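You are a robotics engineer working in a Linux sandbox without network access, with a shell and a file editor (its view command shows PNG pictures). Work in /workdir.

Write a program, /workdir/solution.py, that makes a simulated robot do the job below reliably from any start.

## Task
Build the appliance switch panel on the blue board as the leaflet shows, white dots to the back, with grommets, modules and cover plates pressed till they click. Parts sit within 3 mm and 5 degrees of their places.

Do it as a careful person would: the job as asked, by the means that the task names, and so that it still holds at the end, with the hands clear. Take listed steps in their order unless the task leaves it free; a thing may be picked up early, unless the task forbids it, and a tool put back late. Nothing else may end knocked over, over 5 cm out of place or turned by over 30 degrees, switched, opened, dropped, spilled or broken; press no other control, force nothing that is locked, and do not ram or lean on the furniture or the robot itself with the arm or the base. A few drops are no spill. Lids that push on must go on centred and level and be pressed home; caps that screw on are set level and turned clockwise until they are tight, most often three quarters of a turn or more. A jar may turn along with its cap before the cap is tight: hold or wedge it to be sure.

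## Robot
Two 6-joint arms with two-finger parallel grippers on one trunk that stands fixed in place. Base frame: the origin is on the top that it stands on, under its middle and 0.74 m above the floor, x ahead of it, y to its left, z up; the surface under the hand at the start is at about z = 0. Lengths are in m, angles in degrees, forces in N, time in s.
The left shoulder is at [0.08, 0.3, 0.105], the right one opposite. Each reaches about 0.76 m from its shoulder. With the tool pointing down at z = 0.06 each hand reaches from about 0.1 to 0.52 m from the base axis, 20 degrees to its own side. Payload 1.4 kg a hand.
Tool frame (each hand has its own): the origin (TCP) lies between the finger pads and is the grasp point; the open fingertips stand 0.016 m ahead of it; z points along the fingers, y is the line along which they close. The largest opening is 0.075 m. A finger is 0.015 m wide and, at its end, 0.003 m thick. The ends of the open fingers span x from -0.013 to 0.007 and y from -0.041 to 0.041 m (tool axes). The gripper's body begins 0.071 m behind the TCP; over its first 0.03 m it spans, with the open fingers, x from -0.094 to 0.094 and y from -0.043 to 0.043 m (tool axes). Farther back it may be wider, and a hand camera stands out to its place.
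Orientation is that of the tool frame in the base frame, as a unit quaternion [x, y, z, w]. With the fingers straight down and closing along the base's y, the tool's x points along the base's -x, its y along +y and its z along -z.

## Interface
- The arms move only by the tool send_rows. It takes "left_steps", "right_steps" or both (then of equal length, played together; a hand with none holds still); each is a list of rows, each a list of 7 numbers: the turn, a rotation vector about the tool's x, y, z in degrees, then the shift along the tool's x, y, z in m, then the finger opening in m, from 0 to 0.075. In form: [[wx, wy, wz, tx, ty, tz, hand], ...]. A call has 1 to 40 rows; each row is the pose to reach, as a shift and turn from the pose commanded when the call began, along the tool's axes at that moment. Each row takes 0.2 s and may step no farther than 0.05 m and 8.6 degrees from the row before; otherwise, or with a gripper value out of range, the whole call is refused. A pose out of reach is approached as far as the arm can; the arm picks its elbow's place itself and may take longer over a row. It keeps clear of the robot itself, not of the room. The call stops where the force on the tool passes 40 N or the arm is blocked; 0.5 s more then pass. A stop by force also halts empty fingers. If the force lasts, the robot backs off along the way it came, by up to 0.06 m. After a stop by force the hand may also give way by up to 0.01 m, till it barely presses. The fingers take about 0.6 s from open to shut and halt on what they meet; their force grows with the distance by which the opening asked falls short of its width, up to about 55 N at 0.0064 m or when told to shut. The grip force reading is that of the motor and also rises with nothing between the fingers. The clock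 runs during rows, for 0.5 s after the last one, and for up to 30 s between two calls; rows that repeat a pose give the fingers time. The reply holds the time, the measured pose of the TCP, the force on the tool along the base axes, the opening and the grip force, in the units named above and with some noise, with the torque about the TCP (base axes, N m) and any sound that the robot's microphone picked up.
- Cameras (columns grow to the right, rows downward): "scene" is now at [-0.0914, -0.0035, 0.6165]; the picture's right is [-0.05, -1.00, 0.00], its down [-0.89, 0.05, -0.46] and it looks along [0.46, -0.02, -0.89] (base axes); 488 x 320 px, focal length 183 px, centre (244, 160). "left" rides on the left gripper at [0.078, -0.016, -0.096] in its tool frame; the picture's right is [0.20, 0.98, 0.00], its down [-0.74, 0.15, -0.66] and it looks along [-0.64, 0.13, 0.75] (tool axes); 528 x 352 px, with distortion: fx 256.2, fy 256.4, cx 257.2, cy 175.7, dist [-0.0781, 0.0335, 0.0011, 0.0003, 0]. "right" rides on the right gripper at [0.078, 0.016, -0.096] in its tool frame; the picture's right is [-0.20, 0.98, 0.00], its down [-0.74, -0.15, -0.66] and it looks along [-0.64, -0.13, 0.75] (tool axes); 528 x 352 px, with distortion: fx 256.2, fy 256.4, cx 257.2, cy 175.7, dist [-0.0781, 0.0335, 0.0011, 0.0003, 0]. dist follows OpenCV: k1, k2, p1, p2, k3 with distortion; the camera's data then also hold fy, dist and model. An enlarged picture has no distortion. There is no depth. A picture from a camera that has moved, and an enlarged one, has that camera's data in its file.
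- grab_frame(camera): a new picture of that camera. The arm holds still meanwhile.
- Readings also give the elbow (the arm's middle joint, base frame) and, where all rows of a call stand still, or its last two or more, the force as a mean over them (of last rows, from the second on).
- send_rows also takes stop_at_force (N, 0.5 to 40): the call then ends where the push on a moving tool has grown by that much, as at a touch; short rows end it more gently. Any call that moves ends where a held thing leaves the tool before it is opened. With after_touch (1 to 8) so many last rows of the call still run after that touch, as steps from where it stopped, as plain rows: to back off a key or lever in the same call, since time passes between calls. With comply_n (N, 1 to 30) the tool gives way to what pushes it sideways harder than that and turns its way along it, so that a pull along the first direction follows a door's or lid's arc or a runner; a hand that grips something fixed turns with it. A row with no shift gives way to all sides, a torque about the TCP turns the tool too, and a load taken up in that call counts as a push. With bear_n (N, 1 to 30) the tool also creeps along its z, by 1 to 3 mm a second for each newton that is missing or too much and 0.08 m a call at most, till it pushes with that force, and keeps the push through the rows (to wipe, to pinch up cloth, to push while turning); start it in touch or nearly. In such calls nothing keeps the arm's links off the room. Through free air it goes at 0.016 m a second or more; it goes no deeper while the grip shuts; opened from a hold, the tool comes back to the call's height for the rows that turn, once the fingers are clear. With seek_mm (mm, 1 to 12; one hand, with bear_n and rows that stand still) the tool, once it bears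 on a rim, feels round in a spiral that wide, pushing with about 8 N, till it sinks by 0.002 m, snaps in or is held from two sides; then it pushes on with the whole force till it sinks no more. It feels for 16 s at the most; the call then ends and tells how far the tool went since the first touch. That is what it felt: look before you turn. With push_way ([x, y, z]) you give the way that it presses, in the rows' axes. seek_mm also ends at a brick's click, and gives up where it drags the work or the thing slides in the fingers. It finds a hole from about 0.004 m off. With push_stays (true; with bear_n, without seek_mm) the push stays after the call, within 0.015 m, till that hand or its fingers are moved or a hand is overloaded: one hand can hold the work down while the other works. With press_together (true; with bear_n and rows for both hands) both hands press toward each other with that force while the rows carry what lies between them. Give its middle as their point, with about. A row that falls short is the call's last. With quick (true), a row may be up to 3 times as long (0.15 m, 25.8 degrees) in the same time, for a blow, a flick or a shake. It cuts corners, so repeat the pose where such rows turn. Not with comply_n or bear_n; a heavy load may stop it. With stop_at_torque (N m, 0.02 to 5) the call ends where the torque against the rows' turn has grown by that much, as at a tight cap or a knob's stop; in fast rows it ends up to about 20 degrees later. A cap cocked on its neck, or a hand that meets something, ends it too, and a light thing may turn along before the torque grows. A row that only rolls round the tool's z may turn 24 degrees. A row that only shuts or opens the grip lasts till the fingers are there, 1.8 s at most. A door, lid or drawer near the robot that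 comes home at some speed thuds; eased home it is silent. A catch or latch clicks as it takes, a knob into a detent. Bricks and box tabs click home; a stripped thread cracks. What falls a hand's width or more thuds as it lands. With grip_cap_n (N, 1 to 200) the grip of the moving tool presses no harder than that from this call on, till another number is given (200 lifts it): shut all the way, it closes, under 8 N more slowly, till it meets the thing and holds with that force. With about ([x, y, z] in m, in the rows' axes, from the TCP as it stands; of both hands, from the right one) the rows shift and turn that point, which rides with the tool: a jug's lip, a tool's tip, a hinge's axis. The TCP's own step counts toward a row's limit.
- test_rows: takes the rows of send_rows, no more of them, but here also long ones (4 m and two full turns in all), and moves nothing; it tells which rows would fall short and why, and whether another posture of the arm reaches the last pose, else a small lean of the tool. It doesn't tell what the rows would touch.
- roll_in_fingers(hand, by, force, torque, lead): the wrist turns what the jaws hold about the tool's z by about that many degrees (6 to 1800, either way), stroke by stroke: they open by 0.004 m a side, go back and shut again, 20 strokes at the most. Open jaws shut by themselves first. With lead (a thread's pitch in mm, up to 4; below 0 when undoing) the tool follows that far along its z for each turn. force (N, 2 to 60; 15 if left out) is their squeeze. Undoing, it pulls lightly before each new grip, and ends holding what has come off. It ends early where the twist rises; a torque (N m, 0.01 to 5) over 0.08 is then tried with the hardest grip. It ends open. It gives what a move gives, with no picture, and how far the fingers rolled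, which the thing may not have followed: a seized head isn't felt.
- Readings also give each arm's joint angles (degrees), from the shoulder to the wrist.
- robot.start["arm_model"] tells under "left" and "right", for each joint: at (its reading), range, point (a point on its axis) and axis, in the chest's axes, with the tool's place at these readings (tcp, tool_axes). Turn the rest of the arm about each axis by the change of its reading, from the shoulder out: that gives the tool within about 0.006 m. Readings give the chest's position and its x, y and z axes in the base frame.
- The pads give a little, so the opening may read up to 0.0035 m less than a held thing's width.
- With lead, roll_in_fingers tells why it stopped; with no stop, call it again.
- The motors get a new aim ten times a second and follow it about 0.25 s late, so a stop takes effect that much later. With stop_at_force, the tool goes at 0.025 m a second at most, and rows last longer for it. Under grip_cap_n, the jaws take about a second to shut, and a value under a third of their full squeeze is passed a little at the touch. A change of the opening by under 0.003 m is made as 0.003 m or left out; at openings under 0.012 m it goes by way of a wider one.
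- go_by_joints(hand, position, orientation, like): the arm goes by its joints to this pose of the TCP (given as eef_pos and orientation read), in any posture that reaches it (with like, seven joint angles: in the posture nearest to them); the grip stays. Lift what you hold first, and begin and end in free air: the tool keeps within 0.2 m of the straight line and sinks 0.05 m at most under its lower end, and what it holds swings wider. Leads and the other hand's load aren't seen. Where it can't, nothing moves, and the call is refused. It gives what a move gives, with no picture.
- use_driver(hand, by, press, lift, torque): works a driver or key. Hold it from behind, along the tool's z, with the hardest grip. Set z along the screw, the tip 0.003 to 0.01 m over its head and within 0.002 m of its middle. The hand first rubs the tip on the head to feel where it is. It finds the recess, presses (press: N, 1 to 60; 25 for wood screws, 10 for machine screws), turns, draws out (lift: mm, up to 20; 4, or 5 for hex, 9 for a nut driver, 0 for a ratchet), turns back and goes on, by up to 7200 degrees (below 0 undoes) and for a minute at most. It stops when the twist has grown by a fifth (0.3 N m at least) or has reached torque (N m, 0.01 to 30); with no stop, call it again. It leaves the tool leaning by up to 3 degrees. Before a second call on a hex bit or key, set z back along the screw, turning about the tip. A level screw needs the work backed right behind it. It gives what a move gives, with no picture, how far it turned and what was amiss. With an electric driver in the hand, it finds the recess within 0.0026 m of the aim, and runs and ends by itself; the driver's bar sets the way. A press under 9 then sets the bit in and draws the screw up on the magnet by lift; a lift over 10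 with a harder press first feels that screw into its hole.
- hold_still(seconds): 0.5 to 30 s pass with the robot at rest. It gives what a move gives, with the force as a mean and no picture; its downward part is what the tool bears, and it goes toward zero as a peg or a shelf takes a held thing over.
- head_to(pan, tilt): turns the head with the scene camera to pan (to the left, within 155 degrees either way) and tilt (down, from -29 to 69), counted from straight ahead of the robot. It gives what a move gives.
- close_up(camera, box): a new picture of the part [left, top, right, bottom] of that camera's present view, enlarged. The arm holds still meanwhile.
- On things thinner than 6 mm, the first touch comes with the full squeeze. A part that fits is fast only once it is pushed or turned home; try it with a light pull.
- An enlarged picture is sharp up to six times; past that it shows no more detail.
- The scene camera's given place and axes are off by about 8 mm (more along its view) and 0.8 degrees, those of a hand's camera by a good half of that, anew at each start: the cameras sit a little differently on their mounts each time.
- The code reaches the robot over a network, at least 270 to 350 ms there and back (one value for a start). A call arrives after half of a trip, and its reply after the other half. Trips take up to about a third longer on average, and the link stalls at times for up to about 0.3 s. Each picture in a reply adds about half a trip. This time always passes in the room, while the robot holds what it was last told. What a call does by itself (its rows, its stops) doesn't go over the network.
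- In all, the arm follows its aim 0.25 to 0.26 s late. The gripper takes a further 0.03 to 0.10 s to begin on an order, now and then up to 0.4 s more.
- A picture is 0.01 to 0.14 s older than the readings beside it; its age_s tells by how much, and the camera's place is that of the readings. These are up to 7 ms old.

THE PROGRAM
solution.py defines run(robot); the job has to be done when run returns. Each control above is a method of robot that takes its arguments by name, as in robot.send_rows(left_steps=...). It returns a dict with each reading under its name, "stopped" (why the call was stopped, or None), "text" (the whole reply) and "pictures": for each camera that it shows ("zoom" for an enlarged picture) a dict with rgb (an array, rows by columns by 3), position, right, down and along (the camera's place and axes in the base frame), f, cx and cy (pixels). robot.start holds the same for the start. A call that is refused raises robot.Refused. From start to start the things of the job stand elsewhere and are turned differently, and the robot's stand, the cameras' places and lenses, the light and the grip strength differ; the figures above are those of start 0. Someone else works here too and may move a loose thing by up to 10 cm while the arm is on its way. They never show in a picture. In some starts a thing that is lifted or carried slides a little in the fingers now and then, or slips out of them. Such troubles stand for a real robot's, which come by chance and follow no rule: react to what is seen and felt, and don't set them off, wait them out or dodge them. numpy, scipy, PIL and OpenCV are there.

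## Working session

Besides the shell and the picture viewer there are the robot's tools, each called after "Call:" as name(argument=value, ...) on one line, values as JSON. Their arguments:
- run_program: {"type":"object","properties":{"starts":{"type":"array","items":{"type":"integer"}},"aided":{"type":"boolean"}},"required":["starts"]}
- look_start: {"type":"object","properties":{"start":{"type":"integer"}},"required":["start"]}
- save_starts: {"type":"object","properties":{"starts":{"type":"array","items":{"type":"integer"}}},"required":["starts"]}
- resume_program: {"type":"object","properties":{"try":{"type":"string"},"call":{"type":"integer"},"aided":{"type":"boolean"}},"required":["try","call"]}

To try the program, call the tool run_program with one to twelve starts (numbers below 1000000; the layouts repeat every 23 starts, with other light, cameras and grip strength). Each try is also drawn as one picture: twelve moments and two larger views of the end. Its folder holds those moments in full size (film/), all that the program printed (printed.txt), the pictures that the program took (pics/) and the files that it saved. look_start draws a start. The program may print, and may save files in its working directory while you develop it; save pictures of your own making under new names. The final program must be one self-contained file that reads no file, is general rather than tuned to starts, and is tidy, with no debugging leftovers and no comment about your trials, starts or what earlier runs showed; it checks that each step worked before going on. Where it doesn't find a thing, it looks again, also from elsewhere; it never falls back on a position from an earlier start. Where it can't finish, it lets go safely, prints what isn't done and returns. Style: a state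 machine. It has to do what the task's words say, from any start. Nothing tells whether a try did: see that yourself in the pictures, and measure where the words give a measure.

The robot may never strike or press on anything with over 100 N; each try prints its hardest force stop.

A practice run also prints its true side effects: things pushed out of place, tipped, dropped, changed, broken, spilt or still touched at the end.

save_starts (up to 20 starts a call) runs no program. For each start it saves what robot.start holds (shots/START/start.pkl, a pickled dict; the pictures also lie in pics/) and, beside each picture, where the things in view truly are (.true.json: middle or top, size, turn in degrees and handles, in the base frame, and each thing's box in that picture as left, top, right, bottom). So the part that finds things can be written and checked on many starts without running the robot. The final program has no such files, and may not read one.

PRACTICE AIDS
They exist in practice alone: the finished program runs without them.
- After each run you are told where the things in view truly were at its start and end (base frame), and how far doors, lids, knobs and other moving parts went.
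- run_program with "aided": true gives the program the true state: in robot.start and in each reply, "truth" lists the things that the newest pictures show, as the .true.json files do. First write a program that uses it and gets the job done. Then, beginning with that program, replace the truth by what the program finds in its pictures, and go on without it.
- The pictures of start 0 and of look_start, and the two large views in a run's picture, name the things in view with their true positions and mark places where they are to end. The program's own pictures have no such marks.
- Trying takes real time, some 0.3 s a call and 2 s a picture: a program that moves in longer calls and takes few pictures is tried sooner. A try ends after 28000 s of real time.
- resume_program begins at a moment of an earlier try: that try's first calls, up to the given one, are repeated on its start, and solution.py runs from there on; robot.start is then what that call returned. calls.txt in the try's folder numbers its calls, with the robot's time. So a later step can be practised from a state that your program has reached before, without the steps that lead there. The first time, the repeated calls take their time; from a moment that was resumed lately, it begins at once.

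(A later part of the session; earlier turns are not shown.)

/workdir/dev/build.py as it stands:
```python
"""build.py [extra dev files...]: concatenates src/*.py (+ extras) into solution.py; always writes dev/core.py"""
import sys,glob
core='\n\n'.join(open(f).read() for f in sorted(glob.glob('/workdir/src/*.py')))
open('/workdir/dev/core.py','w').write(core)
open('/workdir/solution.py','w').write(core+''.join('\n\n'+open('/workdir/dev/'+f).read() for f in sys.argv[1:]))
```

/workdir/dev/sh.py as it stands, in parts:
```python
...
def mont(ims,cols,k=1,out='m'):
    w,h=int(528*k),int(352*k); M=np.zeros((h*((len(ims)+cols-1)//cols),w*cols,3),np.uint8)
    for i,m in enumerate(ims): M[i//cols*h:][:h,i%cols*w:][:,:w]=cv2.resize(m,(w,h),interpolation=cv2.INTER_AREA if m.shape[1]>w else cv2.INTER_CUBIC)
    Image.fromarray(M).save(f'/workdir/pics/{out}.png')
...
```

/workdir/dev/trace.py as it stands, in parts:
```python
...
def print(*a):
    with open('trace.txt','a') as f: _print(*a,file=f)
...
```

```bash
cd /workdir/dev; python3 build.py; cd ..; awk 'length>120' solution.py; wc -l solution.py; md5sum solution.py; grep -n "print(\|open(\|pickle\|truth\|import " solution.py; python3 -m pyflakes solution.py 2>&1 | head; cp solution.py dev/clean_v12.py
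```

```text
2181 solution.py
893fff56236d0a4b54b87626196304bd  solution.py
12:import itertools
13:import re
14:from collections import namedtuple
15:from contextlib import suppress
16:from enum import Enum, auto
17:from functools import cache
19:import cv2
20:import numpy as np
21:from scipy import sparse
22:from scipy.spatial import ConvexHull
23:from scipy.spatial.transform import Rotation
1833:                print(f'{state.name}: {setback}')
1837:            print(f'Not done: the {step.colour} {step.kind.name} in the {"back" if step.y == BACK else "front"} box.')
2149:            print(f'RECOVER: the {self.part} has slipped out')
python3.13: No module named pyflakes
```

Call:
run_program(starts=[233,234,235,236,237,238,239,240,241,242,244,245])

```text
start 233: the program ran to its end; ended at 1212 s after 896 calls; force stops 0; side effects: none; picture: runs/051_start233/film.png
truly, at the start (base frame, m): blue mounting board middle [0.339, -0.136, 0.033], turned -88.0 degrees; grid yoke middle [0.104, -0.018, 0.004], turned -108.0 degrees; grid yoke middle [0.264, 0.082, 0.004], turned -86.0 degrees; black fuse carrier middle [0.175, -0.161, 0.011], turned -104.0 degrees; red fuse carrier middle [0.217, -0.317, 0.011], turned -113.0 degrees; brass cover plate middle [0.398, 0.078, 0.008], turned -86.0 degrees; cable grommet middle [0.404, -0.278, 0.008], turned -113.0 degrees; brass cover plate middle [0.488, 0.093, 0.008], turned -85.0 degrees; red switch module middle [0.477, -0.339, 0.019], turned -65.0 degrees; green switch module middle [0.322, -0.271, 0.019], turned -96.0 degrees; blue switch module middle [0.501, -0.414, 0.019], turned -61.0 degrees; yellow switch module middle [0.319, -0.392, 0.019], turned -114.0 degrees; grey blank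 module middle [0.391, -0.325, 0.018], turned -88.0 degrees; white fuse module middle [0.298, -0.321, 0.018], turned -75.0 degrees; white fuse module middle [0.406, -0.377, 0.018], turned -109.0 degrees; white fuse module middle [0.335, -0.442, 0.018], turned -89.0 degrees
truly, at the end (base frame, m): blue mounting board middle [0.338, -0.136, 0.033], turned -88.0 degrees; grid yoke middle [0.378, -0.134, 0.06], turned -88.0 degrees; grid yoke middle [0.298, -0.137, 0.06], turned -88.0 degrees; brown fuse carrier middle [0.297, -0.123, 0.078], turned -88.0 degrees; black fuse carrier middle [0.299, -0.151, 0.078], turned -88.0 degrees; red fuse carrier middle [0.3, -0.179, 0.078], turned -88.0 degrees; brass cover plate middle [0.378, -0.134, 0.064], turned -88.0 degrees; brass cover plate middle [0.298, -0.137, 0.064], turned -88.0 degrees; red switch module middle [0.377, -0.092, 0.063], turned -88.0 degrees; green switch module middle [0.378, -0.12, 0.063], turned -88.0 degrees; blue switch module middle [0.379, -0.148, 0.063], turned -87.0 degrees; yellow switch module middle [0.38, -0.176, 0.063], turned -88.0 degrees; grey blank module middle [0.297, -0.095, 0.062], turned -88.0 degrees; white fuse module middle [0.298, -0.123, 0.062], turned -88.0 degrees; white fuse module middle [0.3, -0.179, 0.062], turned -88.0 degrees; white fuse module middle [0.299, -0.151, 0.062], turned -88.0 degrees

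start 234: the program ran to its end; ended at 2093 s after 1204 calls; force stops 1, the hardest at 41 N; side effects: none; picture: runs/051_start234/film.png
truly, at the start (base frame, m): blue mounting board middle [0.362, -0.135, 0.033], turned -89.0 degrees; grid yoke middle [0.173, -0.013, 0.004], turned -126.0 degrees; grid yoke middle [0.308, 0.063, 0.004], turned -76.0 degrees; black fuse carrier middle [0.114, -0.177, 0.011], turned -93.0 degrees; red fuse carrier middle [0.172, -0.343, 0.011], turned -126.0 degrees; cable grommet middle [0.24, -0.445, 0.008], turned -113.0 degrees; brass cover plate middle [0.405, 0.1, 0.008], turned -97.0 degrees; cable grommet middle [0.474, -0.297, 0.008], turned -105.0 degrees; brass cover plate middle [0.49, 0.075, 0.008], turned -90.0 degrees; red switch module middle [0.413, -0.342, 0.019], turned -110.0 degrees; green switch module middle [0.194, -0.212, 0.019], turned -91.0 degrees; blue switch module middle [0.479, -0.443, 0.019], turned -73.0 degrees; yellow switch module middle [0.324, -0.391, 0.019], turned -95.0 degrees; grey blank module middle [0.386, -0.277, 0.018], turned -85.0 degrees; white fuse module middle [0.315, -0.336, 0.018], turned -61.0 degrees; white fuse module middle [0.4, -0.419, 0.018], turned -96.0 degrees
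truly, at the end (base frame, m): blue mounting board middle [0.209, -0.448, 0.033], turned 86.0 degrees; grid yoke middle [0.169, -0.445, 0.06], turned 87.0 degrees; grid yoke middle [0.249, -0.45, 0.06], turned 86.0 degrees; brown fuse carrier middle [0.519, -0.271, 0.009], turned -163.0 degrees; black fuse carrier middle [0.106, -0.174, 0.011], turned -102.0 degrees; red fuse carrier middle [0.53, -0.231, 0.011], turned -16.0 degrees; brass cover plate middle [0.405, 0.1, 0.008], turned -97.0 degrees; cable grommet middle [0.249, -0.45, 0.026], turned 158.0 degrees; brass cover plate middle [0.49, 0.075, 0.008], turned -90.0 degrees; red switch module middle [0.167, -0.487, 0.063], turned 87.0 degrees; green switch module middle [0.168, -0.459, 0.063], turned 87.0 degrees; blue switch module middle [0.17, -0.431, 0.063], turned 87.0 degrees; yellow switch module middle [0.172, -0.403, 0.063], turned 87.0 degrees; grey blank module middle [0.246, -0.492, 0.063], turned 86.0 degrees; white fuse module middle [0.248, -0.464, 0.062], turned 87.0 degrees; white fuse module middle [0.395, -0.314, 0.018], turned -60.0 degrees
PRESS: the white fuse does not click
SET_DOWN: the white fuse does not get down to the table
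SET_DOWN: the white fuse does not get down to the table
ALIGN: the slate board is not where it was
SEARCH: the arm was held up on its way
SEARCH: the arm was held up on its way
SEARCH: stopped in row 21 (right hand): the held thing left the tool; the commanded pose is now the measured one
RECOVER: the white fuse has slipped out
CHOOSE: the board is not to be found
HUNT: the white fuse is not to be found
ALIGN: the white fuse does not get over its place
ALIGN: the white fuse does not get over its place
ALIGN: the white fuse does not get over its place
ALIGN: the white fuse does not get over its place
Not done: the white fuse in the front box.
Not done: the white fuse in the front box.
Not done: the white fuse in the front box.
Not done: the brown carrier in the front box.
Not done: the black carrier in the front box.
Not done: the red carrier in the front box.
Not done: the brass cover in the back box.
Not done: the brass cover in the front box.

start 235: the program ran to its end; ended at 1548 s after 1055 calls; force stops 0; side effects: none; picture: runs/051_start235/film.png
truly, at the start (base frame, m): blue mounting board middle [0.359, -0.126, 0.033], turned -89.0 degrees; grid yoke middle [0.135, 0.02, 0.004], turned -92.0 degrees; grid yoke middle [0.263, 0.066, 0.004], turned -89.0 degrees; black fuse carrier middle [0.142, -0.175, 0.011], turned -86.0 degrees; red fuse carrier middle [0.243, -0.334, 0.011], turned -118.0 degrees; cable grommet middle [0.125, -0.442, 0.008], turned -82.0 degrees; brass cover plate middle [0.396, 0.08, 0.008], turned -81.0 degrees; cable grommet middle [0.454, -0.292, 0.008], turned -62.0 degrees; brass cover plate middle [0.518, 0.082, 0.008], turned -109.0 degrees; red switch module middle [0.375, -0.338, 0.019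], turned -108.0 degrees; green switch module middle [0.302, -0.269, 0.019], turned -102.0 degrees; yellow switch module middle [0.29, -0.395, 0.019], turned -75.0 degrees; grey blank module middle [0.395, -0.276, 0.018], turned -82.0 degrees; white fuse module middle [0.311, -0.317, 0.018], turned -95.0 degrees; white fuse module middle [0.386, -0.421, 0.018], turned -109.0 degrees; white fuse module middle [0.323, -0.445, 0.018], turned -91.0 degrees
truly, at the end (base frame, m): blue mounting board middle [0.359, -0.126, 0.033], turned -89.0 degrees; brown fuse carrier middle [0.318, -0.113, 0.078], turned -88.0 degrees; black fuse carrier middle [0.319, -0.141, 0.078], turned -88.0 degrees; red fuse carrier middle [0.32, -0.169, 0.078], turned -87.0 degrees; brass cover plate middle [0.399, -0.125, 0.064], turned -88.0 degrees; brass cover plate middle [0.319, -0.127, 0.064], turned -89.0 degrees; red switch module middle [0.398, -0.083, 0.063], turned -88.0 degrees; green switch module middle [0.399, -0.111, 0.063], turned -88.0 degrees; blue switch module middle [0.399, -0.139, 0.063], turned -88.0 degrees; yellow switch module middle [0.4, -0.167, 0.063], turned -88.0 degrees; grey blank module middle [0.318, -0.085, 0.062], turned -88.0 degrees; white fuse module middle [0.319, -0.113, 0.062], turned -88.0 degrees; white fuse module middle [0.32, -0.169, 0.062], turned -88.0 degrees; white fuse module middle [0.319, -0.141, 0.062], turned -88.0 degrees; walnut parquet block middle [0.23, 0.3, 0.009], turned -90.0 degrees; black sample frame middle [0.326, 0.54, 0.018], turned -90.0 degrees
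INSERT: the brass cover has jammed

start 236: the program ran to its end; ended at 1373 s after 942 calls; force stops 0; side effects: none; picture: runs/051_start236/film.png
truly, at the start (base frame, m): blue mounting board middle [0.35, -0.135, 0.033], turned -98.0 degrees; grid yoke middle [0.132, -0.037, 0.004], turned -92.0 degrees; grid yoke middle [0.251, 0.099, 0.004], turned -75.0 degrees; black fuse carrier middle [0.148, -0.177, 0.011], turned -105.0 degrees; red fuse carrier middle [0.235, -0.285, 0.011], turned -115.0 degrees; brass cover plate middle [0.392, 0.122, 0.008], turned -95.0 degrees; cable grommet middle [0.504, -0.255, 0.008], turned -102.0 degrees; brass cover plate middle [0.478, 0.117, 0.008], turned -93.0 degrees; red switch module middle [0.431, -0.339, 0.019], turned -81.0 degrees; green switch module middle [0.315, -0.296, 0.019], turned -93.0 degrees; blue switch module middle [0.478, -0.446, 0.019], turned -65.0 degrees; yellow switch module middle [0.306, -0.408, 0.019], turned -85.0 degrees; grey blank module middle [0.404, -0.292, 0.018], turned -87.0 degrees; white fuse module middle [0.305, -0.35, 0.018], turned -102.0 degrees; white fuse module middle [0.388, -0.432, 0.018], turned -100.0 degrees; white fuse module middle [0.401, -0.483, 0.018], turned -95.0 degrees
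truly, at the end (base frame, m): blue mounting board middle [0.35, -0.135, 0.033], turned -98.0 degrees; brown fuse carrier middle [0.312, -0.116, 0.078], turned -98.0 degrees; black fuse carrier middle [0.308, -0.143, 0.078], turned -97.0 degrees; red fuse carrier middle [0.304, -0.171, 0.078], turned -98.0 degrees; brass cover plate middle [0.389, -0.141, 0.064], turned -98.0 degrees; brass cover plate middle [0.31, -0.129, 0.064], turned -98.0 degrees; red switch module middle [0.395, -0.099, 0.063], turned -98.0 degrees; green switch module middle [0.391, -0.127, 0.063], turned -98.0 degrees; blue switch module middle [0.387, -0.154, 0.063], turned -98.0 degrees; yellow switch module middle [0.383, -0.182, 0.063], turned -98.0 degrees; grey blank module middle [0.316, -0.088, 0.062], turned -98.0 degrees; white fuse module middle [0.312, -0.115, 0.062], turned -98.0 degrees; white fuse module middle [0.308, -0.143, 0.062], turned -98.0 degrees; white fuse module middle [0.304, -0.171, 0.062], turned -98.0 degrees; walnut parquet block middle [0.23, 0.3, 0.009], turned -90.0 degrees; black sample frame middle [0.326, 0.54, 0.018], turned -90.0 degrees
GRASP: the fingers have missed the green switch
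GRASP: the fingers have missed the blue switch
INSERT: the brass cover has jammed

start 237: the program ran to its end; ended at 1222 s after 837 calls; force stops 0; side effects: none; picture: runs/051_start237/film.png
truly, at the start (base frame, m): blue mounting board middle [0.321, -0.143, 0.033], turned -96.0 degrees; grid yoke middle [0.187, 0.059, 0.004], turned -80.0 degrees; grid yoke middle [0.276, 0.114, 0.004], turned -95.0 degrees; brown fuse carrier middle [0.315, -0.441, 0.011], turned -83.0 degrees; black fuse carrier middle [0.126, -0.19, 0.011], turned -98.0 degrees; red fuse carrier middle [0.235, -0.341, 0.011], turned -90.0 degrees; brass cover plate middle [0.402, 0.061, 0.008], turned -92.0 degrees; cable grommet middle [0.502, -0.27, 0.008], turned -107.0 degrees; brass cover plate middle [0.484, 0.085, 0.008], turned -87.0 degrees; red switch module middle [0.422, -0.328, 0.019], turned -91.0 degrees; green switch module middle [0.309, -0.285, 0.019], turned -90.0 degrees; blue switch module middle [0.484, -0.363, 0.019], turned -88.0 degrees; yellow switch module middle [0.308, -0.398, 0.019], turned -93.0 degrees; grey blank module middle [0.481, -0.208, 0.018], turned -61.0 degrees; white fuse module middle [0.294, -0.34, 0.018], turned -65.0 degrees; white fuse module middle [0.41, -0.38, 0.018], turned -119.0 degrees
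truly, at the end (base frame, m): blue mounting board middle [0.321, -0.143, 0.033], turned -96.0 degrees; brown fuse carrier middle [0.283, -0.125, 0.078], turned -95.0 degrees; black fuse carrier middle [0.279, -0.153, 0.078], turned -95.0 degrees; red fuse carrier middle [0.277, -0.181, 0.078], turned -95.0 degrees; brass cover plate middle [0.361, -0.148, 0.064], turned -96.0 degrees; brass cover plate middle [0.281, -0.139, 0.064], turned -96.0 degrees; red switch module middle [0.365, -0.106, 0.063], turned -95.0 degrees; green switch module middle [0.362, -0.134, 0.063], turned -95.0 degrees; blue switch module middle [0.36, -0.161, 0.063], turned -96.0 degrees; yellow switch module middle [0.357, -0.189, 0.063], turned -95.0 degrees; grey blank module middle [0.286, -0.098, 0.062], turned -96.0 degrees; white fuse module middle [0.28, -0.153, 0.062], turned -96.0 degrees; white fuse module middle [0.277, -0.181, 0.062], turned -96.0 degrees; white fuse module middle [0.283, -0.126, 0.062], turned -95.0 degrees; walnut parquet block middle [0.23, 0.3, 0.009], turned -90.0 degrees; walnut parquet block middle [0.3, 0.3, 0.009], turned -90.0 degrees

start 238: the program ran to its end; ended at 1519 s after 1022 calls; force stops 0; side effects: none; picture: runs/051_start238/film.png
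truly, at the start (base frame, m): blue mounting board middle [0.328, -0.128, 0.033], turned -95.0 degrees; grid yoke middle [0.148, 0.075, 0.004], turned -61.0 degrees; grid yoke middle [0.294, 0.106, 0.004], turned -111.0 degrees; black fuse carrier middle [0.138, -0.239, 0.011], turned -105.0 degrees; red fuse carrier middle [0.141, -0.31, 0.011], turned -88.0 degrees; brass cover plate middle [0.396, 0.081, 0.008], turned -90.0 degrees; cable grommet middle [0.473, -0.27, 0.008], turned -87.0 degrees; brass cover plate middle [0.49, 0.075, 0.008], turned -90.0 degrees; red switch module middle [0.386, -0.331, 0.019], turned -94.0 degrees; green switch module middle [0.307, -0.28, 0.019], turned -78.0 degrees; blue switch module middle [0.477, -0.441, 0.019], turned -87.0 degrees; yellow switch module middle [0.307, -0.404, 0.019], turned -84.0 degrees; grey blank module middle [0.387, -0.279, 0.018], turned -89.0 degrees; white fuse module middle [0.303, -0.351, 0.018], turned -86.0 degrees; white fuse module middle [0.496, -0.338, 0.018], turned -76.0 degrees; white fuse module middle [0.396, -0.496, 0.018], turned -120.0 degrees
truly, at the end (base frame, m): blue mounting board middle [0.327, -0.128, 0.033], turned -95.0 degrees; brown fuse carrier middle [0.288, -0.11, 0.078], turned -94.0 degrees; black fuse carrier middle [0.286, -0.138, 0.078], turned -95.0 degrees; red fuse carrier middle [0.284, -0.166, 0.078], turned -94.0 degrees; brass cover plate middle [0.367, -0.132, 0.064], turned -95.0 degrees; brass cover plate middle [0.288, -0.124, 0.064], turned -95.0 degrees; red switch module middle [0.371, -0.09, 0.063], turned -95.0 degrees; green switch module middle [0.369, -0.118, 0.063], turned -95.0 degrees; blue switch module middle [0.366, -0.145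, 0.063], turned -95.0 degrees; yellow switch module middle [0.363, -0.173, 0.063], turned -95.0 degrees; grey blank module middle [0.292, -0.082, 0.062], turned -95.0 degrees; white fuse module middle [0.289, -0.11, 0.062], turned -95.0 degrees; white fuse module middle [0.284, -0.166, 0.062], turned -95.0 degrees; white fuse module middle [0.286, -0.138, 0.062], turned -95.0 degrees; walnut parquet block middle [0.23, 0.3, 0.009], turned -90.0 degrees; black sample frame middle [0.326, 0.54, 0.018], turned -90.0 degrees
INSERT: the brass cover has jammed

start 239: the program ran to its end; ended at 1604 s after 1015 calls; force stops 0; side effects: none; picture: runs/051_start239/film.png
truly, at the start (base frame, m): blue mounting board middle [0.284, -0.142, 0.033], turned -85.0 degrees; grid yoke middle [0.171, 0.079, 0.004], turned -108.0 degrees; grid yoke middle [0.281, 0.106, 0.004], turned -93.0 degrees; black fuse carrier middle [0.24, -0.283, 0.011], turned -85.0 degrees; cable grommet middle [0.192, -0.487, 0.008], turned -92.0 degrees; brass cover plate middle [0.406, 0.1, 0.008], turned -97.0 degrees; cable grommet middle [0.433, -0.15, 0.008], turned -90.0 degrees; brass cover plate middle [0.537, 0.079, 0.008], turned -92.0 degrees; red switch module middle [0.419, -0.334, 0.019], turned -73.0 degrees; green switch module middle [0.445, -0.196, 0.019], turned -101.0 degrees; blue switch module middle [0.334, -0.504, 0.019], turned -85.0 degrees; yellow switch module middle [0.318, -0.4, 0.019], turned -95.0 degrees; grey blank module middle [0.379, -0.284, 0.018], turned -89.0 degrees; white fuse module middle [0.305, -0.323, 0.018], turned -93.0 degrees; white fuse module middle [0.399, -0.415, 0.018], turned -96.0 degrees; white fuse module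 middle [0.29, -0.445, 0.018], turned -87.0 degrees
truly, at the end (base frame, m): blue mounting board middle [0.284, -0.142, 0.033], turned -85.0 degrees; brown fuse carrier middle [0.242, -0.132, 0.078], turned -85.0 degrees; black fuse carrier middle [0.245, -0.159, 0.078], turned -84.0 degrees; red fuse carrier middle [0.247, -0.187, 0.078], turned -84.0 degrees; brass cover plate middle [0.324, -0.138, 0.064], turned -85.0 degrees; brass cover plate middle [0.244, -0.145, 0.064], turned -85.0 degrees; red switch module middle [0.32, -0.097, 0.063], turned -85.0 degrees; green switch module middle [0.322, -0.124, 0.063], turned -85.0 degrees; blue switch module middle [0.325, -0.152, 0.063], turned -85.0 degrees; yellow switch module middle [0.327, -0.18, 0.063], turned -84.0 degrees; grey blank module middle [0.24, -0.103, 0.062], turned -85.0 degrees; white fuse module middle [0.243, -0.131, 0.062], turned -85.0 degrees; white fuse module middle [0.247, -0.187, 0.062], turned -85.0 degrees; white fuse module middle [0.245, -0.159, 0.062], turned -85.0 degrees; walnut parquet block middle [0.23, 0.3, 0.009], turned -90.0 degrees; black sample frame middle [0.326, 0.54, 0.018], turned -90.0 degrees
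APPROACH: the brown carrier is not where it was

start 240: the program ran to its end; ended at 1282 s after 993 calls; force stops 0; side effects: none; picture: runs/051_start240/film.png
truly, at the start (base frame, m): blue mounting board middle [0.342, -0.149, 0.033], turned -90.0 degrees; grid yoke middle [0.18, 0.044, 0.004], turned -71.0 degrees; grid yoke middle [0.278, 0.116, 0.004], turned -84.0 degrees; black fuse carrier middle [0.174, -0.207, 0.011], turned -108.0 degrees; red fuse carrier middle [0.153, -0.276, 0.011], turned -65.0 degrees; cable grommet middle [0.125, -0.442, 0.008], turned -94.0 degrees; brass cover plate middle [0.395, 0.102, 0.008], turned -85.0 degrees; cable grommet middle [0.492, -0.266, 0.008], turned -92.0 degrees; brass cover plate middle [0.487, 0.056, 0.008], turned -97.0 degrees; red switch module middle [0.408, -0.338, 0.019], turned -74.0 degrees; green switch module middle [0.319, -0.294, 0.019], turned -79.0 degrees; blue switch module middle [0.483, -0.379, 0.019], turned -126.0 degrees; yellow switch module middle [0.313, -0.396, 0.019], turned -69.0 degrees; grey blank module middle [0.402, -0.28, 0.018], turned -91.0 degrees; white fuse module middle [0.291, -0.346, 0.018], turned -86.0 degrees; white fuse module middle [0.388, -0.414, 0.018], turned -111.0 degrees
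truly, at the end (base frame, m): blue mounting board middle [0.342, -0.149, 0.033], turned -90.0 degrees; brown fuse carrier middle [0.301, -0.135, 0.078], turned -91.0 degrees; black fuse carrier middle [0.301, -0.163, 0.078], turned -89.0 degrees; red fuse carrier middle [0.302, -0.192, 0.078], turned -90.0 degrees; brass cover plate middle [0.382, -0.149, 0.064], turned -90.0 degrees; brass cover plate middle [0.302, -0.149, 0.064], turned -90.0 degrees; red switch module middle [0.382, -0.107, 0.063], turned -90.0 degrees; green switch module middle [0.382, -0.135, 0.063], turned -89.0 degrees; blue switch module middle [0.382, -0.163, 0.063], turned -90.0 degrees; yellow switch module middle [0.382, -0.191, 0.063], turned -91.0 degrees; grey blank module middle [0.302, -0.107, 0.062], turned -90.0 degrees; white fuse module middle [0.302, -0.135, 0.062], turned -90.0 degrees; white fuse module middle [0.302, -0.191, 0.062], turned -90.0 degrees; white fuse module middle [0.302, -0.163, 0.062], turned -90.0 degrees; walnut parquet block middle [0.23, 0.3, 0.009], turned -90.0 degrees; black sample frame middle [0.326, 0.54, 0.018], turned -90.0 degrees
INSERT: the yellow switch has jammed

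start 241: the program ran to its end; ended at 1250 s after 898 calls; force stops 0; side effects: none; picture: runs/051_start241/film.png
truly, at the start (base frame, m): blue mounting board middle [0.313, -0.134, 0.033], turned -96.0 degrees; grid yoke middle [0.137, 0.044, 0.004], turned -78.0 degrees; grid yoke middle [0.273, 0.084, 0.004], turned -78.0 degrees; black fuse carrier middle [0.148, -0.224, 0.011], turned -65.0 degrees; red fuse carrier middle [0.258, -0.338, 0.011], turned -75.0 degrees; cable grommet middle [0.16, -0.471, 0.008], turned -110.0 degrees; brass cover plate middle [0.393, 0.082, 0.008], turned -99.0 degrees; cable grommet middle [0.415, -0.29, 0.008], turned -121.0 degrees; brass cover plate middle [0.487, 0.021, 0.008], turned -88.0 degrees; red switch module middle [0.418, -0.348, 0.019], turned -84.0 degrees; green switch module middle [0.312, -0.285, 0.019], turned -80.0 degrees; blue switch module middle [0.44, -0.465, 0.019], turned -92.0 degrees; yellow switch module middle [0.303, -0.404, 0.019], turned -91.0 degrees; grey blank module middle [0.498, -0.21, 0.018], turned -72.0 degrees; white fuse module middle [0.314, -0.355, 0.018], turned -95.0 degrees; white fuse module middle [0.374, -0.422, 0.018], turned -86.0 degrees
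truly, at the end (base frame, m): blue mounting board middle [0.313, -0.134, 0.033], turned -96.0 degrees; brown fuse carrier middle [0.274, -0.115, 0.078], turned -95.0 degrees; black fuse carrier middle [0.271, -0.143, 0.078], turned -96.0 degrees; red fuse carrier middle [0.268, -0.171, 0.078], turned -95.0 degrees; brass cover plate middle [0.353, -0.138, 0.064], turned -96.0 degrees; brass cover plate middle [0.273, -0.129, 0.064], turned -96.0 degrees; red switch module middle [0.357, -0.096, 0.063], turned -96.0 degrees; green switch module middle [0.354, -0.124, 0.063], turned -96.0 degrees; blue switch module middle [0.351, -0.152, 0.063], turned -96.0 degrees; yellow switch module middle [0.348, -0.18, 0.063], turned -96.0 degrees; grey blank module middle [0.278, -0.087, 0.062], turned -96.0 degrees; white fuse module middle [0.275, -0.115, 0.062], turned -96.0 degrees; white fuse module middle [0.268, -0.171, 0.062], turned -96.0 degrees; white fuse module middle [0.272, -0.143, 0.062], turned -96.0 degrees; walnut parquet block middle [0.23, 0.3, 0.009], turned -90.0 degrees; black sample frame middle [0.326, 0.54, 0.018], turned -90.0 degrees
APPROACH: the steel yoke is not where it was

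start 242: the program ran to its end; ended at 1368 s after 874 calls; force stops 0; side effects: none; picture: runs/051_start242/film.png
truly, at the start (base frame, m): blue mounting board middle [0.308, -0.125, 0.033], turned -93.0 degrees; grid yoke middle [0.157, 0.082, 0.004], turned -70.0 degrees; grid yoke middle [0.308, 0.12, 0.004], turned -97.0 degrees; black fuse carrier middle [0.145, -0.241, 0.011], turned -103.0 degrees; red fuse carrier middle [0.233, -0.264, 0.011], turned -87.0 degrees; cable grommet middle [0.234, -0.327, 0.008], turned -90.0 degrees; brass cover plate middle [0.403, 0.099, 0.008], turned -100.0 degrees; cable grommet middle [0.467, -0.202, 0.008], turned -81.0 degrees; brass cover plate middle [0.496, 0.003, 0.008], turned -91.0 degrees; red switch module middle [0.426, -0.34, 0.019], turned -90.0 degrees; green switch module middle [0.301, -0.288, 0.019], turned -89.0 degrees; blue switch module middle [0.398, -0.472, 0.019], turned -124.0 degrees; yellow switch module middle [0.292, -0.388, 0.019], turned -82.0 degrees; grey blank module middle [0.398, -0.284, 0.018], turned -70.0 degrees; white fuse module middle [0.321, -0.333, 0.018], turned -96.0 degrees; white fuse module middle [0.365, -0.382, 0.018], turned -85.0 degrees
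truly, at the end (base frame, m): blue mounting board middle [0.307, -0.125, 0.033], turned -93.0 degrees; brown fuse carrier middle [0.268, -0.11, 0.078], turned -92.0 degrees; black fuse carrier middle [0.267, -0.137, 0.078], turned -92.0 degrees; red fuse carrier middle [0.265, -0.165, 0.078], turned -93.0 degrees; brass cover plate middle [0.347, -0.127, 0.064], turned -92.0 degrees; brass cover plate middle [0.267, -0.123, 0.064], turned -92.0 degrees; red switch module middle [0.349, -0.085, 0.063], turned -92.0 degrees; green switch module middle [0.348, -0.113, 0.063], turned -92.0 degrees; blue switch module middle [0.347, -0.141, 0.063], turned -92.0 degrees; yellow switch module middle [0.345, -0.169, 0.063], turned -92.0 degrees; grey blank module middle [0.269, -0.081, 0.062], turned -92.0 degrees; white fuse module middle [0.268, -0.109, 0.062], turned -92.0 degrees; white fuse module middle [0.267, -0.137, 0.062], turned -92.0 degrees; white fuse module middle [0.265, -0.165, 0.062], turned -93.0 degrees; walnut parquet block middle [0.23, 0.3, 0.009], turned -90.0 degrees; black sample frame middle [0.326, 0.54, 0.018], turned -90.0 degrees

start 244: the program ran to its end; ended at 1507 s after 1088 calls; force stops 0; side effects: none; picture: runs/051_start244/film.png
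truly, at the start (base frame, m): blue mounting board middle [0.325, -0.143, 0.033], turned -88.0 degrees; grid yoke middle [0.152, 0.004, 0.004], turned -98.0 degrees; grid yoke middle [0.289, 0.09, 0.004], turned -115.0 degrees; brown fuse carrier middle [0.306, -0.441, 0.011], turned -98.0 degrees; black fuse carrier middle [0.134, -0.239, 0.011], turned -64.0 degrees; red fuse carrier middle [0.172, -0.331, 0.011], turned -65.0 degrees; cable grommet middle [0.139, -0.452, 0.008], turned -62.0 degrees; brass cover plate middle [0.414, 0.102, 0.008], turned -90.0 degrees; cable grommet middle [0.504, -0.171, 0.008], turned -59.0 degrees; brass cover plate middle [0.496, 0.08, 0.008], turned -85.0 degrees; red switch module middle [0.446, -0.356, 0.019], turned -56.0 degrees; green switch module middle [0.301, -0.284, 0.019], turned -86.0 degrees; blue switch module middle [0.431, -0.446, 0.019], turned -94.0 degrees; yellow switch module middle [0.294, -0.386, 0.019], turned -95.0 degrees; grey blank module middle [0.398, -0.3, 0.018], turned -92.0 degrees; white fuse module middle [0.33, -0.333, 0.018], turned -98.0 degrees
truly, at the end (base frame, m): blue mounting board middle [0.325, -0.143, 0.033], turned -88.0 degrees; brown fuse carrier middle [0.285, -0.131, 0.078], turned -88.0 degrees; black fuse carrier middle [0.285, -0.158, 0.078], turned -88.0 degrees; red fuse carrier middle [0.286, -0.187, 0.078], turned -89.0 degrees; brass cover plate middle [0.365, -0.142, 0.064], turned -88.0 degrees; brass cover plate middle [0.285, -0.144, 0.064], turned -88.0 degrees; red switch module middle [0.363, -0.1, 0.063], turned -88.0 degrees; green switch module middle [0.364, -0.128, 0.063], turned -87.0 degrees; blue switch module middle [0.365, -0.156, 0.063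], turned -88.0 degrees; yellow switch module middle [0.366, -0.184, 0.063], turned -88.0 degrees; grey blank module middle [0.283, -0.102, 0.062], turned -88.0 degrees; white fuse module middle [0.284, -0.13, 0.062], turned -88.0 degrees; white fuse module middle [0.286, -0.186, 0.062], turned -88.0 degrees; white fuse module middle [0.285, -0.158, 0.062], turned -89.0 degrees; walnut parquet block middle [0.23, 0.3, 0.009], turned -90.0 degrees; black sample frame middle [0.326, 0.54, 0.018], turned -90.0 degrees
CARRY: stopped in row 3 (right hand): the held thing left the tool; the commanded pose is now the measured one
RECOVER: the steel yoke has slipped out
CARRY: stopped in row 3 (right hand): the held thing left the tool; the commanded pose is now the measured one
RECOVER: the steel yoke has slipped out

start 245: the program ran to its end; ended at 1473 s after 1041 calls; force stops 0; side effects: none; picture: runs/051_start245/film.png
truly, at the start (base frame, m): blue mounting board middle [0.316, -0.14, 0.033], turned -86.0 degrees; grid yoke middle [0.213, 0.119, 0.004], turned -101.0 degrees; grid yoke middle [0.307, 0.091, 0.004], turned -84.0 degrees; brown fuse carrier middle [0.141, -0.267, 0.011], turned -128.0 degrees; black fuse carrier middle [0.136, -0.193, 0.011], turned -101.0 degrees; brass cover plate middle [0.41, 0.062, 0.008], turned -93.0 degrees; cable grommet middle [0.481, -0.211, 0.008], turned -87.0 degrees; brass cover plate middle [0.49, 0.075, 0.008], turned -90.0 degrees; red switch module middle [0.404, -0.333, 0.019], turned -86.0 degrees; green switch module middle [0.32, -0.279, 0.019], turned -87.0 degrees; blue switch module middle [0.412, -0.453, 0.019], turned -86.0 degrees; yellow switch module middle [0.32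, -0.39, 0.019], turned -95.0 degrees; grey blank module middle [0.383, -0.285, 0.018], turned -90.0 degrees; white fuse module middle [0.324, -0.34, 0.018], turned -82.0 degrees; white fuse module middle [0.421, -0.406, 0.018], turned -79.0 degrees; white fuse module middle [0.328, -0.456, 0.018], turned -103.0 degrees
truly, at the end (base frame, m): blue mounting board middle [0.316, -0.14, 0.033], turned -86.0 degrees; brown fuse carrier middle [0.274, -0.129, 0.078], turned -85.0 degrees; black fuse carrier middle [0.276, -0.158, 0.078], turned -85.0 degrees; red fuse carrier middle [0.279, -0.185, 0.078], turned -85.0 degrees; brass cover plate middle [0.355, -0.137, 0.064], turned -85.0 degrees; brass cover plate middle [0.276, -0.144, 0.064], turned -85.0 degrees; red switch module middle [0.352, -0.095, 0.063], turned -85.0 degrees; green switch module middle [0.354, -0.123, 0.063], turned -85.0 degrees; blue switch module middle [0.357, -0.151, 0.063], turned -85.0 degrees; yellow switch module middle [0.359, -0.179, 0.063], turned -85.0 degrees; grey blank module middle [0.272, -0.102, 0.062], turned -85.0 degrees; white fuse module middle [0.275, -0.13, 0.062], turned -85.0 degrees; white fuse module middle [0.279, -0.185, 0.062], turned -85.0 degrees; white fuse module middle [0.277, -0.157, 0.062], turned -85.0 degrees; walnut parquet block middle [0.23, 0.3, 0.009], turned -90.0 degrees; black sample frame middle [0.326, 0.54, 0.018], turned -90.0 degrees
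```

View /workdir/runs/051_start234/film.png

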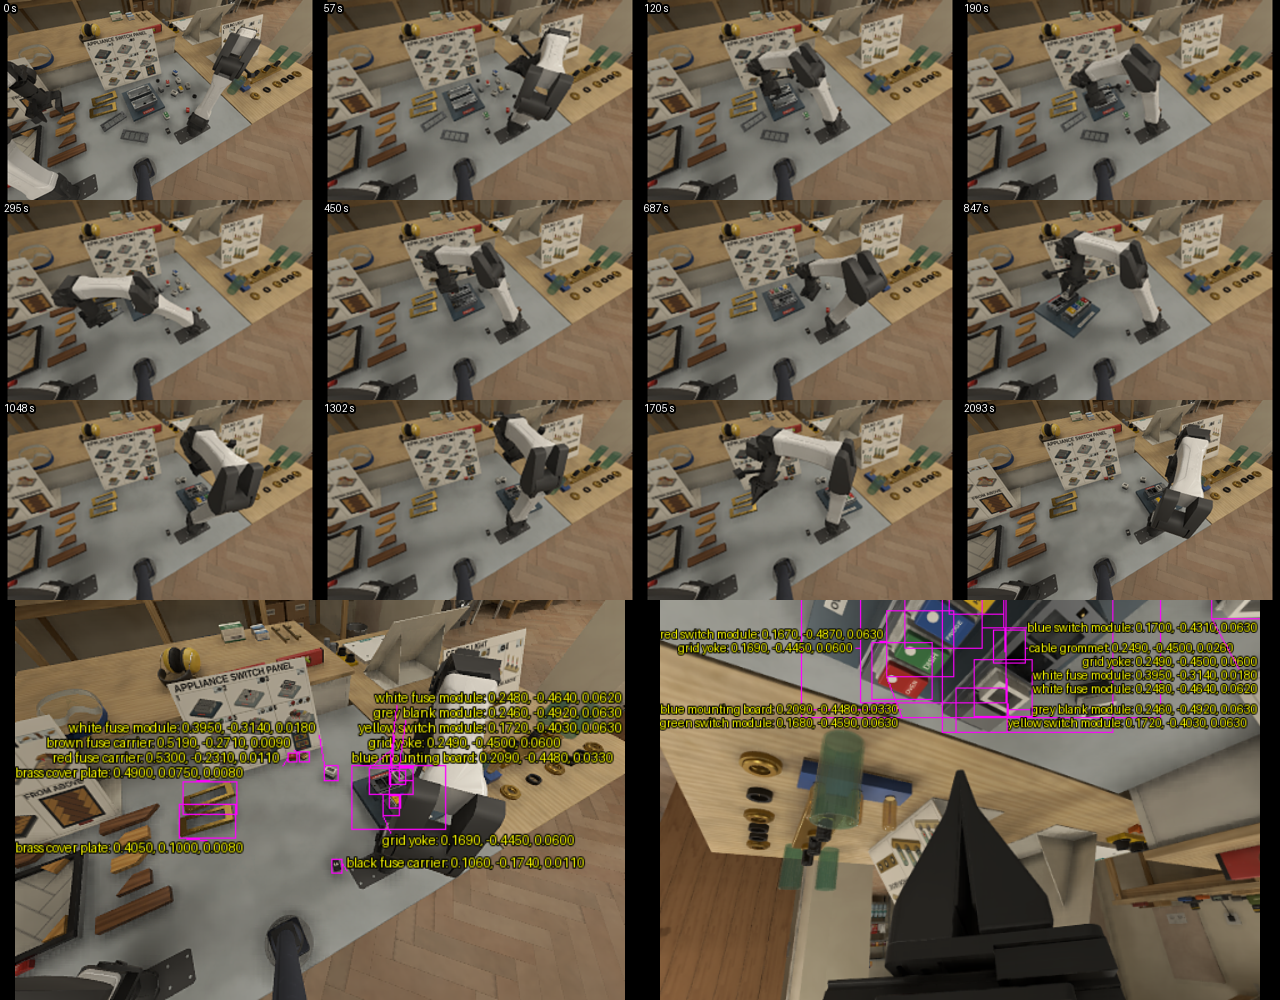

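```bash
cd /workdir/runs/051_start234; ls; ls pics | wc -l; head -5 calls.txt; grep -n "limit\|heard\|snap\|click" calls.txt | head -40; cat /workdir/dev/cm.py /workdir/dev/res.py
```

```text
calls.txt
film
film.png
pics
printed.txt
solution.py
850
1 3.5 s send_rows
2 10.1 s send_rows
3 10.5 s test_rows
4 12.2 s send_rows
5 13.3 s go_by_joints
"""cm.py RUN cols scale a:b[:step] -> montage of the pictures of a run with no log"""
import sys,glob,numpy as np,cv2
from PIL import Image
from sh import mont,rundir
fs=sorted(glob.glob(rundir(sys.argv[1])+'/pics/*zoom.png'),key=lambda f:int(f.split('/')[-1].split('_')[0]))
ims=[]
for s in sys.argv[4:]:
  for i in range(*map(int,s.split(':'))):
    if i<len(fs):
        m=np.array(Image.open(fs[i]))[...,:3].copy(); cv2.putText(m,str(i),(4,34),0,1.2,(255,0,255),3); ims.append(m)
mont(ims,int(sys.argv[2]),float(sys.argv[3])); print(len(fs),len(ims))
"""res.py RUN call stop [meddle]: builds solution.py to resume from that checkpoint"""
import sys,pickle,base64,subprocess
from sh import rundir
C=pickle.load(open(rundir(sys.argv[1])+'/chk.pkl','rb')); key=[k for k in C if k[0]==int(sys.argv[2])][-1]
open('res_data.py','w').write('_STOP=%s\n_RESUME=(%r,%r)\n'%(sys.argv[3],key[1],base64.b85encode(C[key])))
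subprocess.run(['python3','build.py','rec.py','res_data.py','trace.py']+sys.argv[4:]); print(key)
```

```bash
cd /workdir/runs/051_start234; awk '$2>700 && $2<860' calls.txt | cut -c1-150 | paste - - - | head -60; ls pics | sed -n 395,420p; cat /workdir/dev/rec.py /workdir/dev/trace.py /workdir/dev/opt.py
```

```text
485 702.0 s send_rows	486 703.5 s send_rows	487 705.1 s send_rows
488 706.7 s send_rows	489 708.1 s send_rows	490 708.4 s close_up
491 710.8 s send_rows	492 712.6 s send_rows	493 714.4 s send_rows
494 716.3 s send_rows	495 718.1 s send_rows	496 719.8 s send_rows
497 721.4 s send_rows	498 723.1 s send_rows	499 724.7 s send_rows
500 726.5 s send_rows	501 728.0 s send_rows	502 729.6 s send_rows
503 731.1 s send_rows	504 732.5 s send_rows	505 734.1 s send_rows
506 735.1 s test_rows	507 735.4 s test_rows	508 735.8 s test_rows
509 736.1 s test_rows	510 736.5 s test_rows	511 736.8 s test_rows
512 737.8 s test_rows	513 739.4 s send_rows	514 742.2 s send_rows
515 743.2 s go_by_joints	516 743.5 s close_up	517 747.8 s send_rows
518 751.9 s send_rows	519 753.5 s send_rows	520 754.1 s test_rows
521 754.5 s test_rows	522 754.9 s test_rows	523 755.2 s test_rows
524 755.6 s test_rows	525 756.0 s test_rows	526 756.4 s test_rows
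527 756.7 s test_rows	528 757.1 s test_rows	529 757.5 s test_rows
530 757.8 s test_rows	531 758.1 s test_rows	532 758.5 s test_rows
533 758.8 s test_rows	534 759.2 s test_rows	535 759.6 s test_rows
536 759.9 s test_rows	537 760.3 s test_rows	538 760.9 s test_rows
539 761.9 s send_rows	540 763.9 s send_rows	541 764.9 s go_by_joints
542 765.2 s close_up	543 767.9 s send_rows	544 771.7 s send_rows
545 773.4 s send_rows	546 774.0 s test_rows	547 775.0 s send_rows
548 777.6 s send_rows	549 778.6 s go_by_joints	550 778.9 s close_up
551 779.8 s close_up	552 782.9 s send_rows	553 783.4 s test_rows
554 784.8 s send_rows	555 787.6 s send_rows	556 788.6 s go_by_joints
557 788.9 s close_up	558 790.2 s test_rows	559 797.7 s send_rows
560 801.6 s send_rows	561 802.0 s test_rows	562 803.6 s send_rows
563 804.6 s go_by_joints	564 804.9 s close_up	565 805.4 s close_up
566 807.1 s close_up	567 808.0 s test_rows	568 815.4 s send_rows
569 819.4 s send_rows	570 820.0 s test_rows	571 821.7 s send_rows
572 822.7 s go_by_joints	573 823.0 s close_up	574 823.7 s close_up
575 824.9 s test_rows	576 832.4 s send_rows	577 833.4 s go_by_joints
578 833.7 s close_up	579 834.3 s close_up	580 835.8 s close_up
581 836.5 s test_rows	582 838.9 s send_rows	583 839.9 s go_by_joints
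584 840.3 s close_up	585 840.8 s close_up	586 842.2 s close_up
587 843.3 s close_up	588 844.1 s test_rows	589 847.1 s send_rows
590 848.1 s go_by_joints	591 848.4 s close_up	592 848.9 s close_up
593 849.5 s close_up	594 850.8 s close_up	595 852.8 s test_rows
596 855.0 s send_rows	597 856.1 s go_by_joints	598 856.4 s close_up
599 857.8 s close_up	600 859.5 s close_up	
395_zoom.json
395_zoom.png
398_zoom.json
398_zoom.png
407_zoom.json
407_zoom.png
422_zoom.json
422_zoom.png
424_zoom.json
424_zoom.png
428_zoom.json
428_zoom.png
431_zoom.json
431_zoom.png
437_zoom.json
437_zoom.png
439_zoom.json
439_zoom.png
441_zoom.json
441_zoom.png
451_zoom.json
451_zoom.png
467_zoom.json
467_zoom.png
469_zoom.json
469_zoom.png
import pickle as _pk, time as _time, sys as _sys, io as _io, zlib as _zl, base64 as _b64
np.set_printoptions(precision=2,suppress=True,linewidth=200)
_U=np.r_[[1/DEG]*3,[1]*3]
_FITS=[]; _REC=[]
def _name(shape):
    for k in KINDS+(STAND,):
        if k.shape is shape: return k.name
    for k in KINDS:
        if len(shape.corners)>=len(k.shape.corners) and np.allclose(shape.corners[:len(k.shape.corners)],k.shape.corners) and np.allclose(shape.edges[:len(k.shape.edges)],k.shape.edges): return k.name
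    return float(2*abs(shape.corners[0,1]))
_vi,_vm=View.__init__,View.match
def _init(s,p):
    _vi(s,p); s.index=len(_REC[0].log)-1 if _REC else -1
def _match(s,shape,pose,cov,scene):
    r=_vm(s,shape,pose,cov,scene); f=_sys._getframe(1)
    if f.f_code.co_name!='refined': _FITS.append(dict(i=s.index,by=f.f_code.co_name+'<'+f.f_back.f_code.co_name,shape=_name(shape),pose=pose,cov=cov,scene=[(_name(a),b) for a,b in scene],r=tuple(r)))
    return r
View.__init__,View.match=_init,_match
def _slim(r): return {**r,'pictures':{c:{a:b for a,b in p.items() if a!='rgb'} for c,p in (r.get('pictures') or {}).items()}}
class Rec:
    """records every call"""
    def __init__(s,robot): s._r=robot; s.start=robot.start; s.log=[]; s.Refused=robot.Refused; s.tag=''; _REC[:]=[s]; _FITS.clear(); s.chk={}
    def __getattr__(s,n):
        def f(**k):
            r=getattr(s._r,n)(**k); s.log.append((n,k,_slim(r),s.tag))
            ex=[x for x in r.get('text','').split('\n') if x and not x.startswith(('left_','right_','chest','head','clock','left joints','right joints','stops so far'))]
            if ex and n not in('close_up','grab_frame','test_rows'): print('   >>',len(s.log)-1,' | '.join(ex)[:300])
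            return r
        return f
    def save(s): _pk.dump((s.start,s.log),open('log.pkl','wb')); _pk.dump(_FITS,open('fits.pkl','wb')); _pk.dump(s.chk,open('chk.pkl','wb'))
def _dump(J):
    """the job's state, with classes, kinds and the robot by name"""
    G=globals(); names={id(v):k for k,v in G.items() if isinstance(v,(Kind,type,Shape)) and not k.startswith('_') and (not isinstance(v,type) or v.__module__==Job.__module__)}
    class P(_pk.Pickler):
        def persistent_id(s,o):
            if o is J.robot: return 'robot'
            if isinstance(o,View): return ('view',o.focal,tuple(o.centre),tuple(o.size))
            return names.get(id(o))
    b=_io.BytesIO(); keep=[a.reply for a in(J.fitter,J.helper)]
    for a in(J.fitter,J.helper): a.reply={k:v for k,v in a.reply.items() if k not in('pictures','truth','arm_model')}
    P(b).dump({k:v for k,v in J.__dict__.items() if not callable(v) or k=='robot'})
    J.fitter.reply,J.helper.reply=keep
    return _zl.compress(b.getvalue(),1)
def _load(data,robot):
    class Un(_pk.Unpickler):
        def persistent_load(s,p):
            if p=='robot': return robot
            if isinstance(p,tuple):
                v=View.__new__(View); v.focal,v.centre,v.size=p[1],np.array(p[2]),np.array(p[3]); return v
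            return globals()[p]
    J=Job.__new__(Job); J.__dict__.update(Un(_io.BytesIO(_zl.decompress(data))).load()); return J
def kind_of(n):
    for k,w in((BOARD,'mounting board'),(YOKE,'grid yoke'),(SWITCH,'switch module'),(CARRIER,'fuse carrier'),(FUSE,'fuse module'),(BLANK,'blank module'),(GROMMET,'cable grommet'),(COVER,'brass cover')):
        if w in n: return k
_STOP=globals().get('_STOP',17); _RESUME=globals().get('_RESUME')
def _trace(J,robot):
    for st in State:
        n=st.name.lower()
        if hasattr(J,n):
            def w(f=getattr(J,n),n=n):
                robot.tag=n
                if n=='choose' and len(J.fitted)>=_STOP: return State.FINISH
                if n in('choose','recover','search'): robot.chk[len(robot.log),n]=_dump(J)
                x=''
                if n=='approach': g=J.plan.grip; x='%s at %s side %d lean %d%s%s'%(J.part,J.part.pose[:3,3].round(),heading(g.hold),np.degrees(np.arccos(-g.hold[2,2])),'' if J.plan.on_board else ' RELAY','' if J.arm is J.fitter else ' LEFT')+(' FALLEN t%.0f w%.0f pick%.0f put%.0f ->t%.0f %s'%(tilt(J.part.pose),g.width,lean_of(J.part.pose@g.hold),lean_of(J.plan.goal@g.hold),tilt(J.plan.goal),J.plan.goal[:2,3].round()) if J.part.fallen else '')
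                if n=='carry': x='open %.1f in hand %s'%(J.arm.opening,off(J.present_grip.hold,J.plan.grip.hold)*_U)
                if n=='release': x='F %s'%[round(max(l[2].get('right_contact_force',[0,0,0])[2] for l in robot.log[-3:]))]
                print('[%d t%.0f] %s %s'%(len(robot.log),J.arm.reply['clock'],n,x))
                r=f()
                if n=='search': print('   missing',[str(t) for t in J.world.missing()])
                return r
            setattr(J,n,w)
    def watch(f=J.watch):
        e=f(); s=[x['r'][3] for x in _FITS if x['i']==len(robot.log)-1][::2]
        print('     %d'%(len(robot.log)-1),e*_U,'F',np.array(J.arm.reply['right_contact_force']),np.array(s)); return e
    J.watch=watch
    if '_meddle' in globals(): _meddle(J,robot)
_print=print
def print(*a):
    with open('trace.txt','a') as f: _print(*a,file=f)
def run(robot):
    robot=Rec(robot)
    try:
        if _RESUME: J=_load(_b64.b85decode(_RESUME[1]),robot); state=State[_RESUME[0].upper()]
        else: J=Job(robot); state=State.PREPARE
        _trace(J,robot); J.run(state); _print('fitted',len(J.fitted),'calls',len(robot.log))
    finally: robot.save()

def _best(s,h,f=Hunt.best):
    r=f(s,h); print('L%d '%(len(_REC[0].log)-1)+(' '.join('%.2f t%.0f'%(l.score,tilt(l.pose)) for l in r[:3])+' @%d,%d,%d'%tuple(apply(r[0].pose,s.shape.middle)) if r else '-')); return r
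Hunt.best=_best
_STOP=17
```

```bash
cd /workdir; cat > solution.py <<'E'
def run(robot):
    print(robot.start['text']); print({k: v for k, v in robot.start.items() if k not in ('pictures', 'text', 'arm_model')})
    r = robot.hold_still(seconds=1)
    print(r['text'])
E
cd dev; python3 - <<'E'
from PIL import Image
import numpy as np
from sh import mont
mont([np.array(Image.open(f'/workdir/runs/051_start234/pics/{i}_zoom.png'))[...,:3].copy() for i in (490,516,542,550)],2,1.0)
E
ls /workdir/runs/051_start234/pics | grep png | awk -F_ '$1>470 && $1<570' | tr '\n' ' '
```

```text
474_zoom.png 480_zoom.png 485_zoom.png 487_zoom.png 491_zoom.png 498_zoom.png 514_zoom.png 518_zoom.png 521_zoom.png 524_zoom.png 530_zoom.png 532_zoom.png 534_zoom.png 540_zoom.png 567_zoom.png Traceback (most recent call last):
  File "<stdin>", line 4, in <module>
    fp = builtins.open(filename, "rb")
FileNotFoundError: [Errno 2] No such file or directory: '/workdir/runs/051_start234/pics/490_zoom.png'
```

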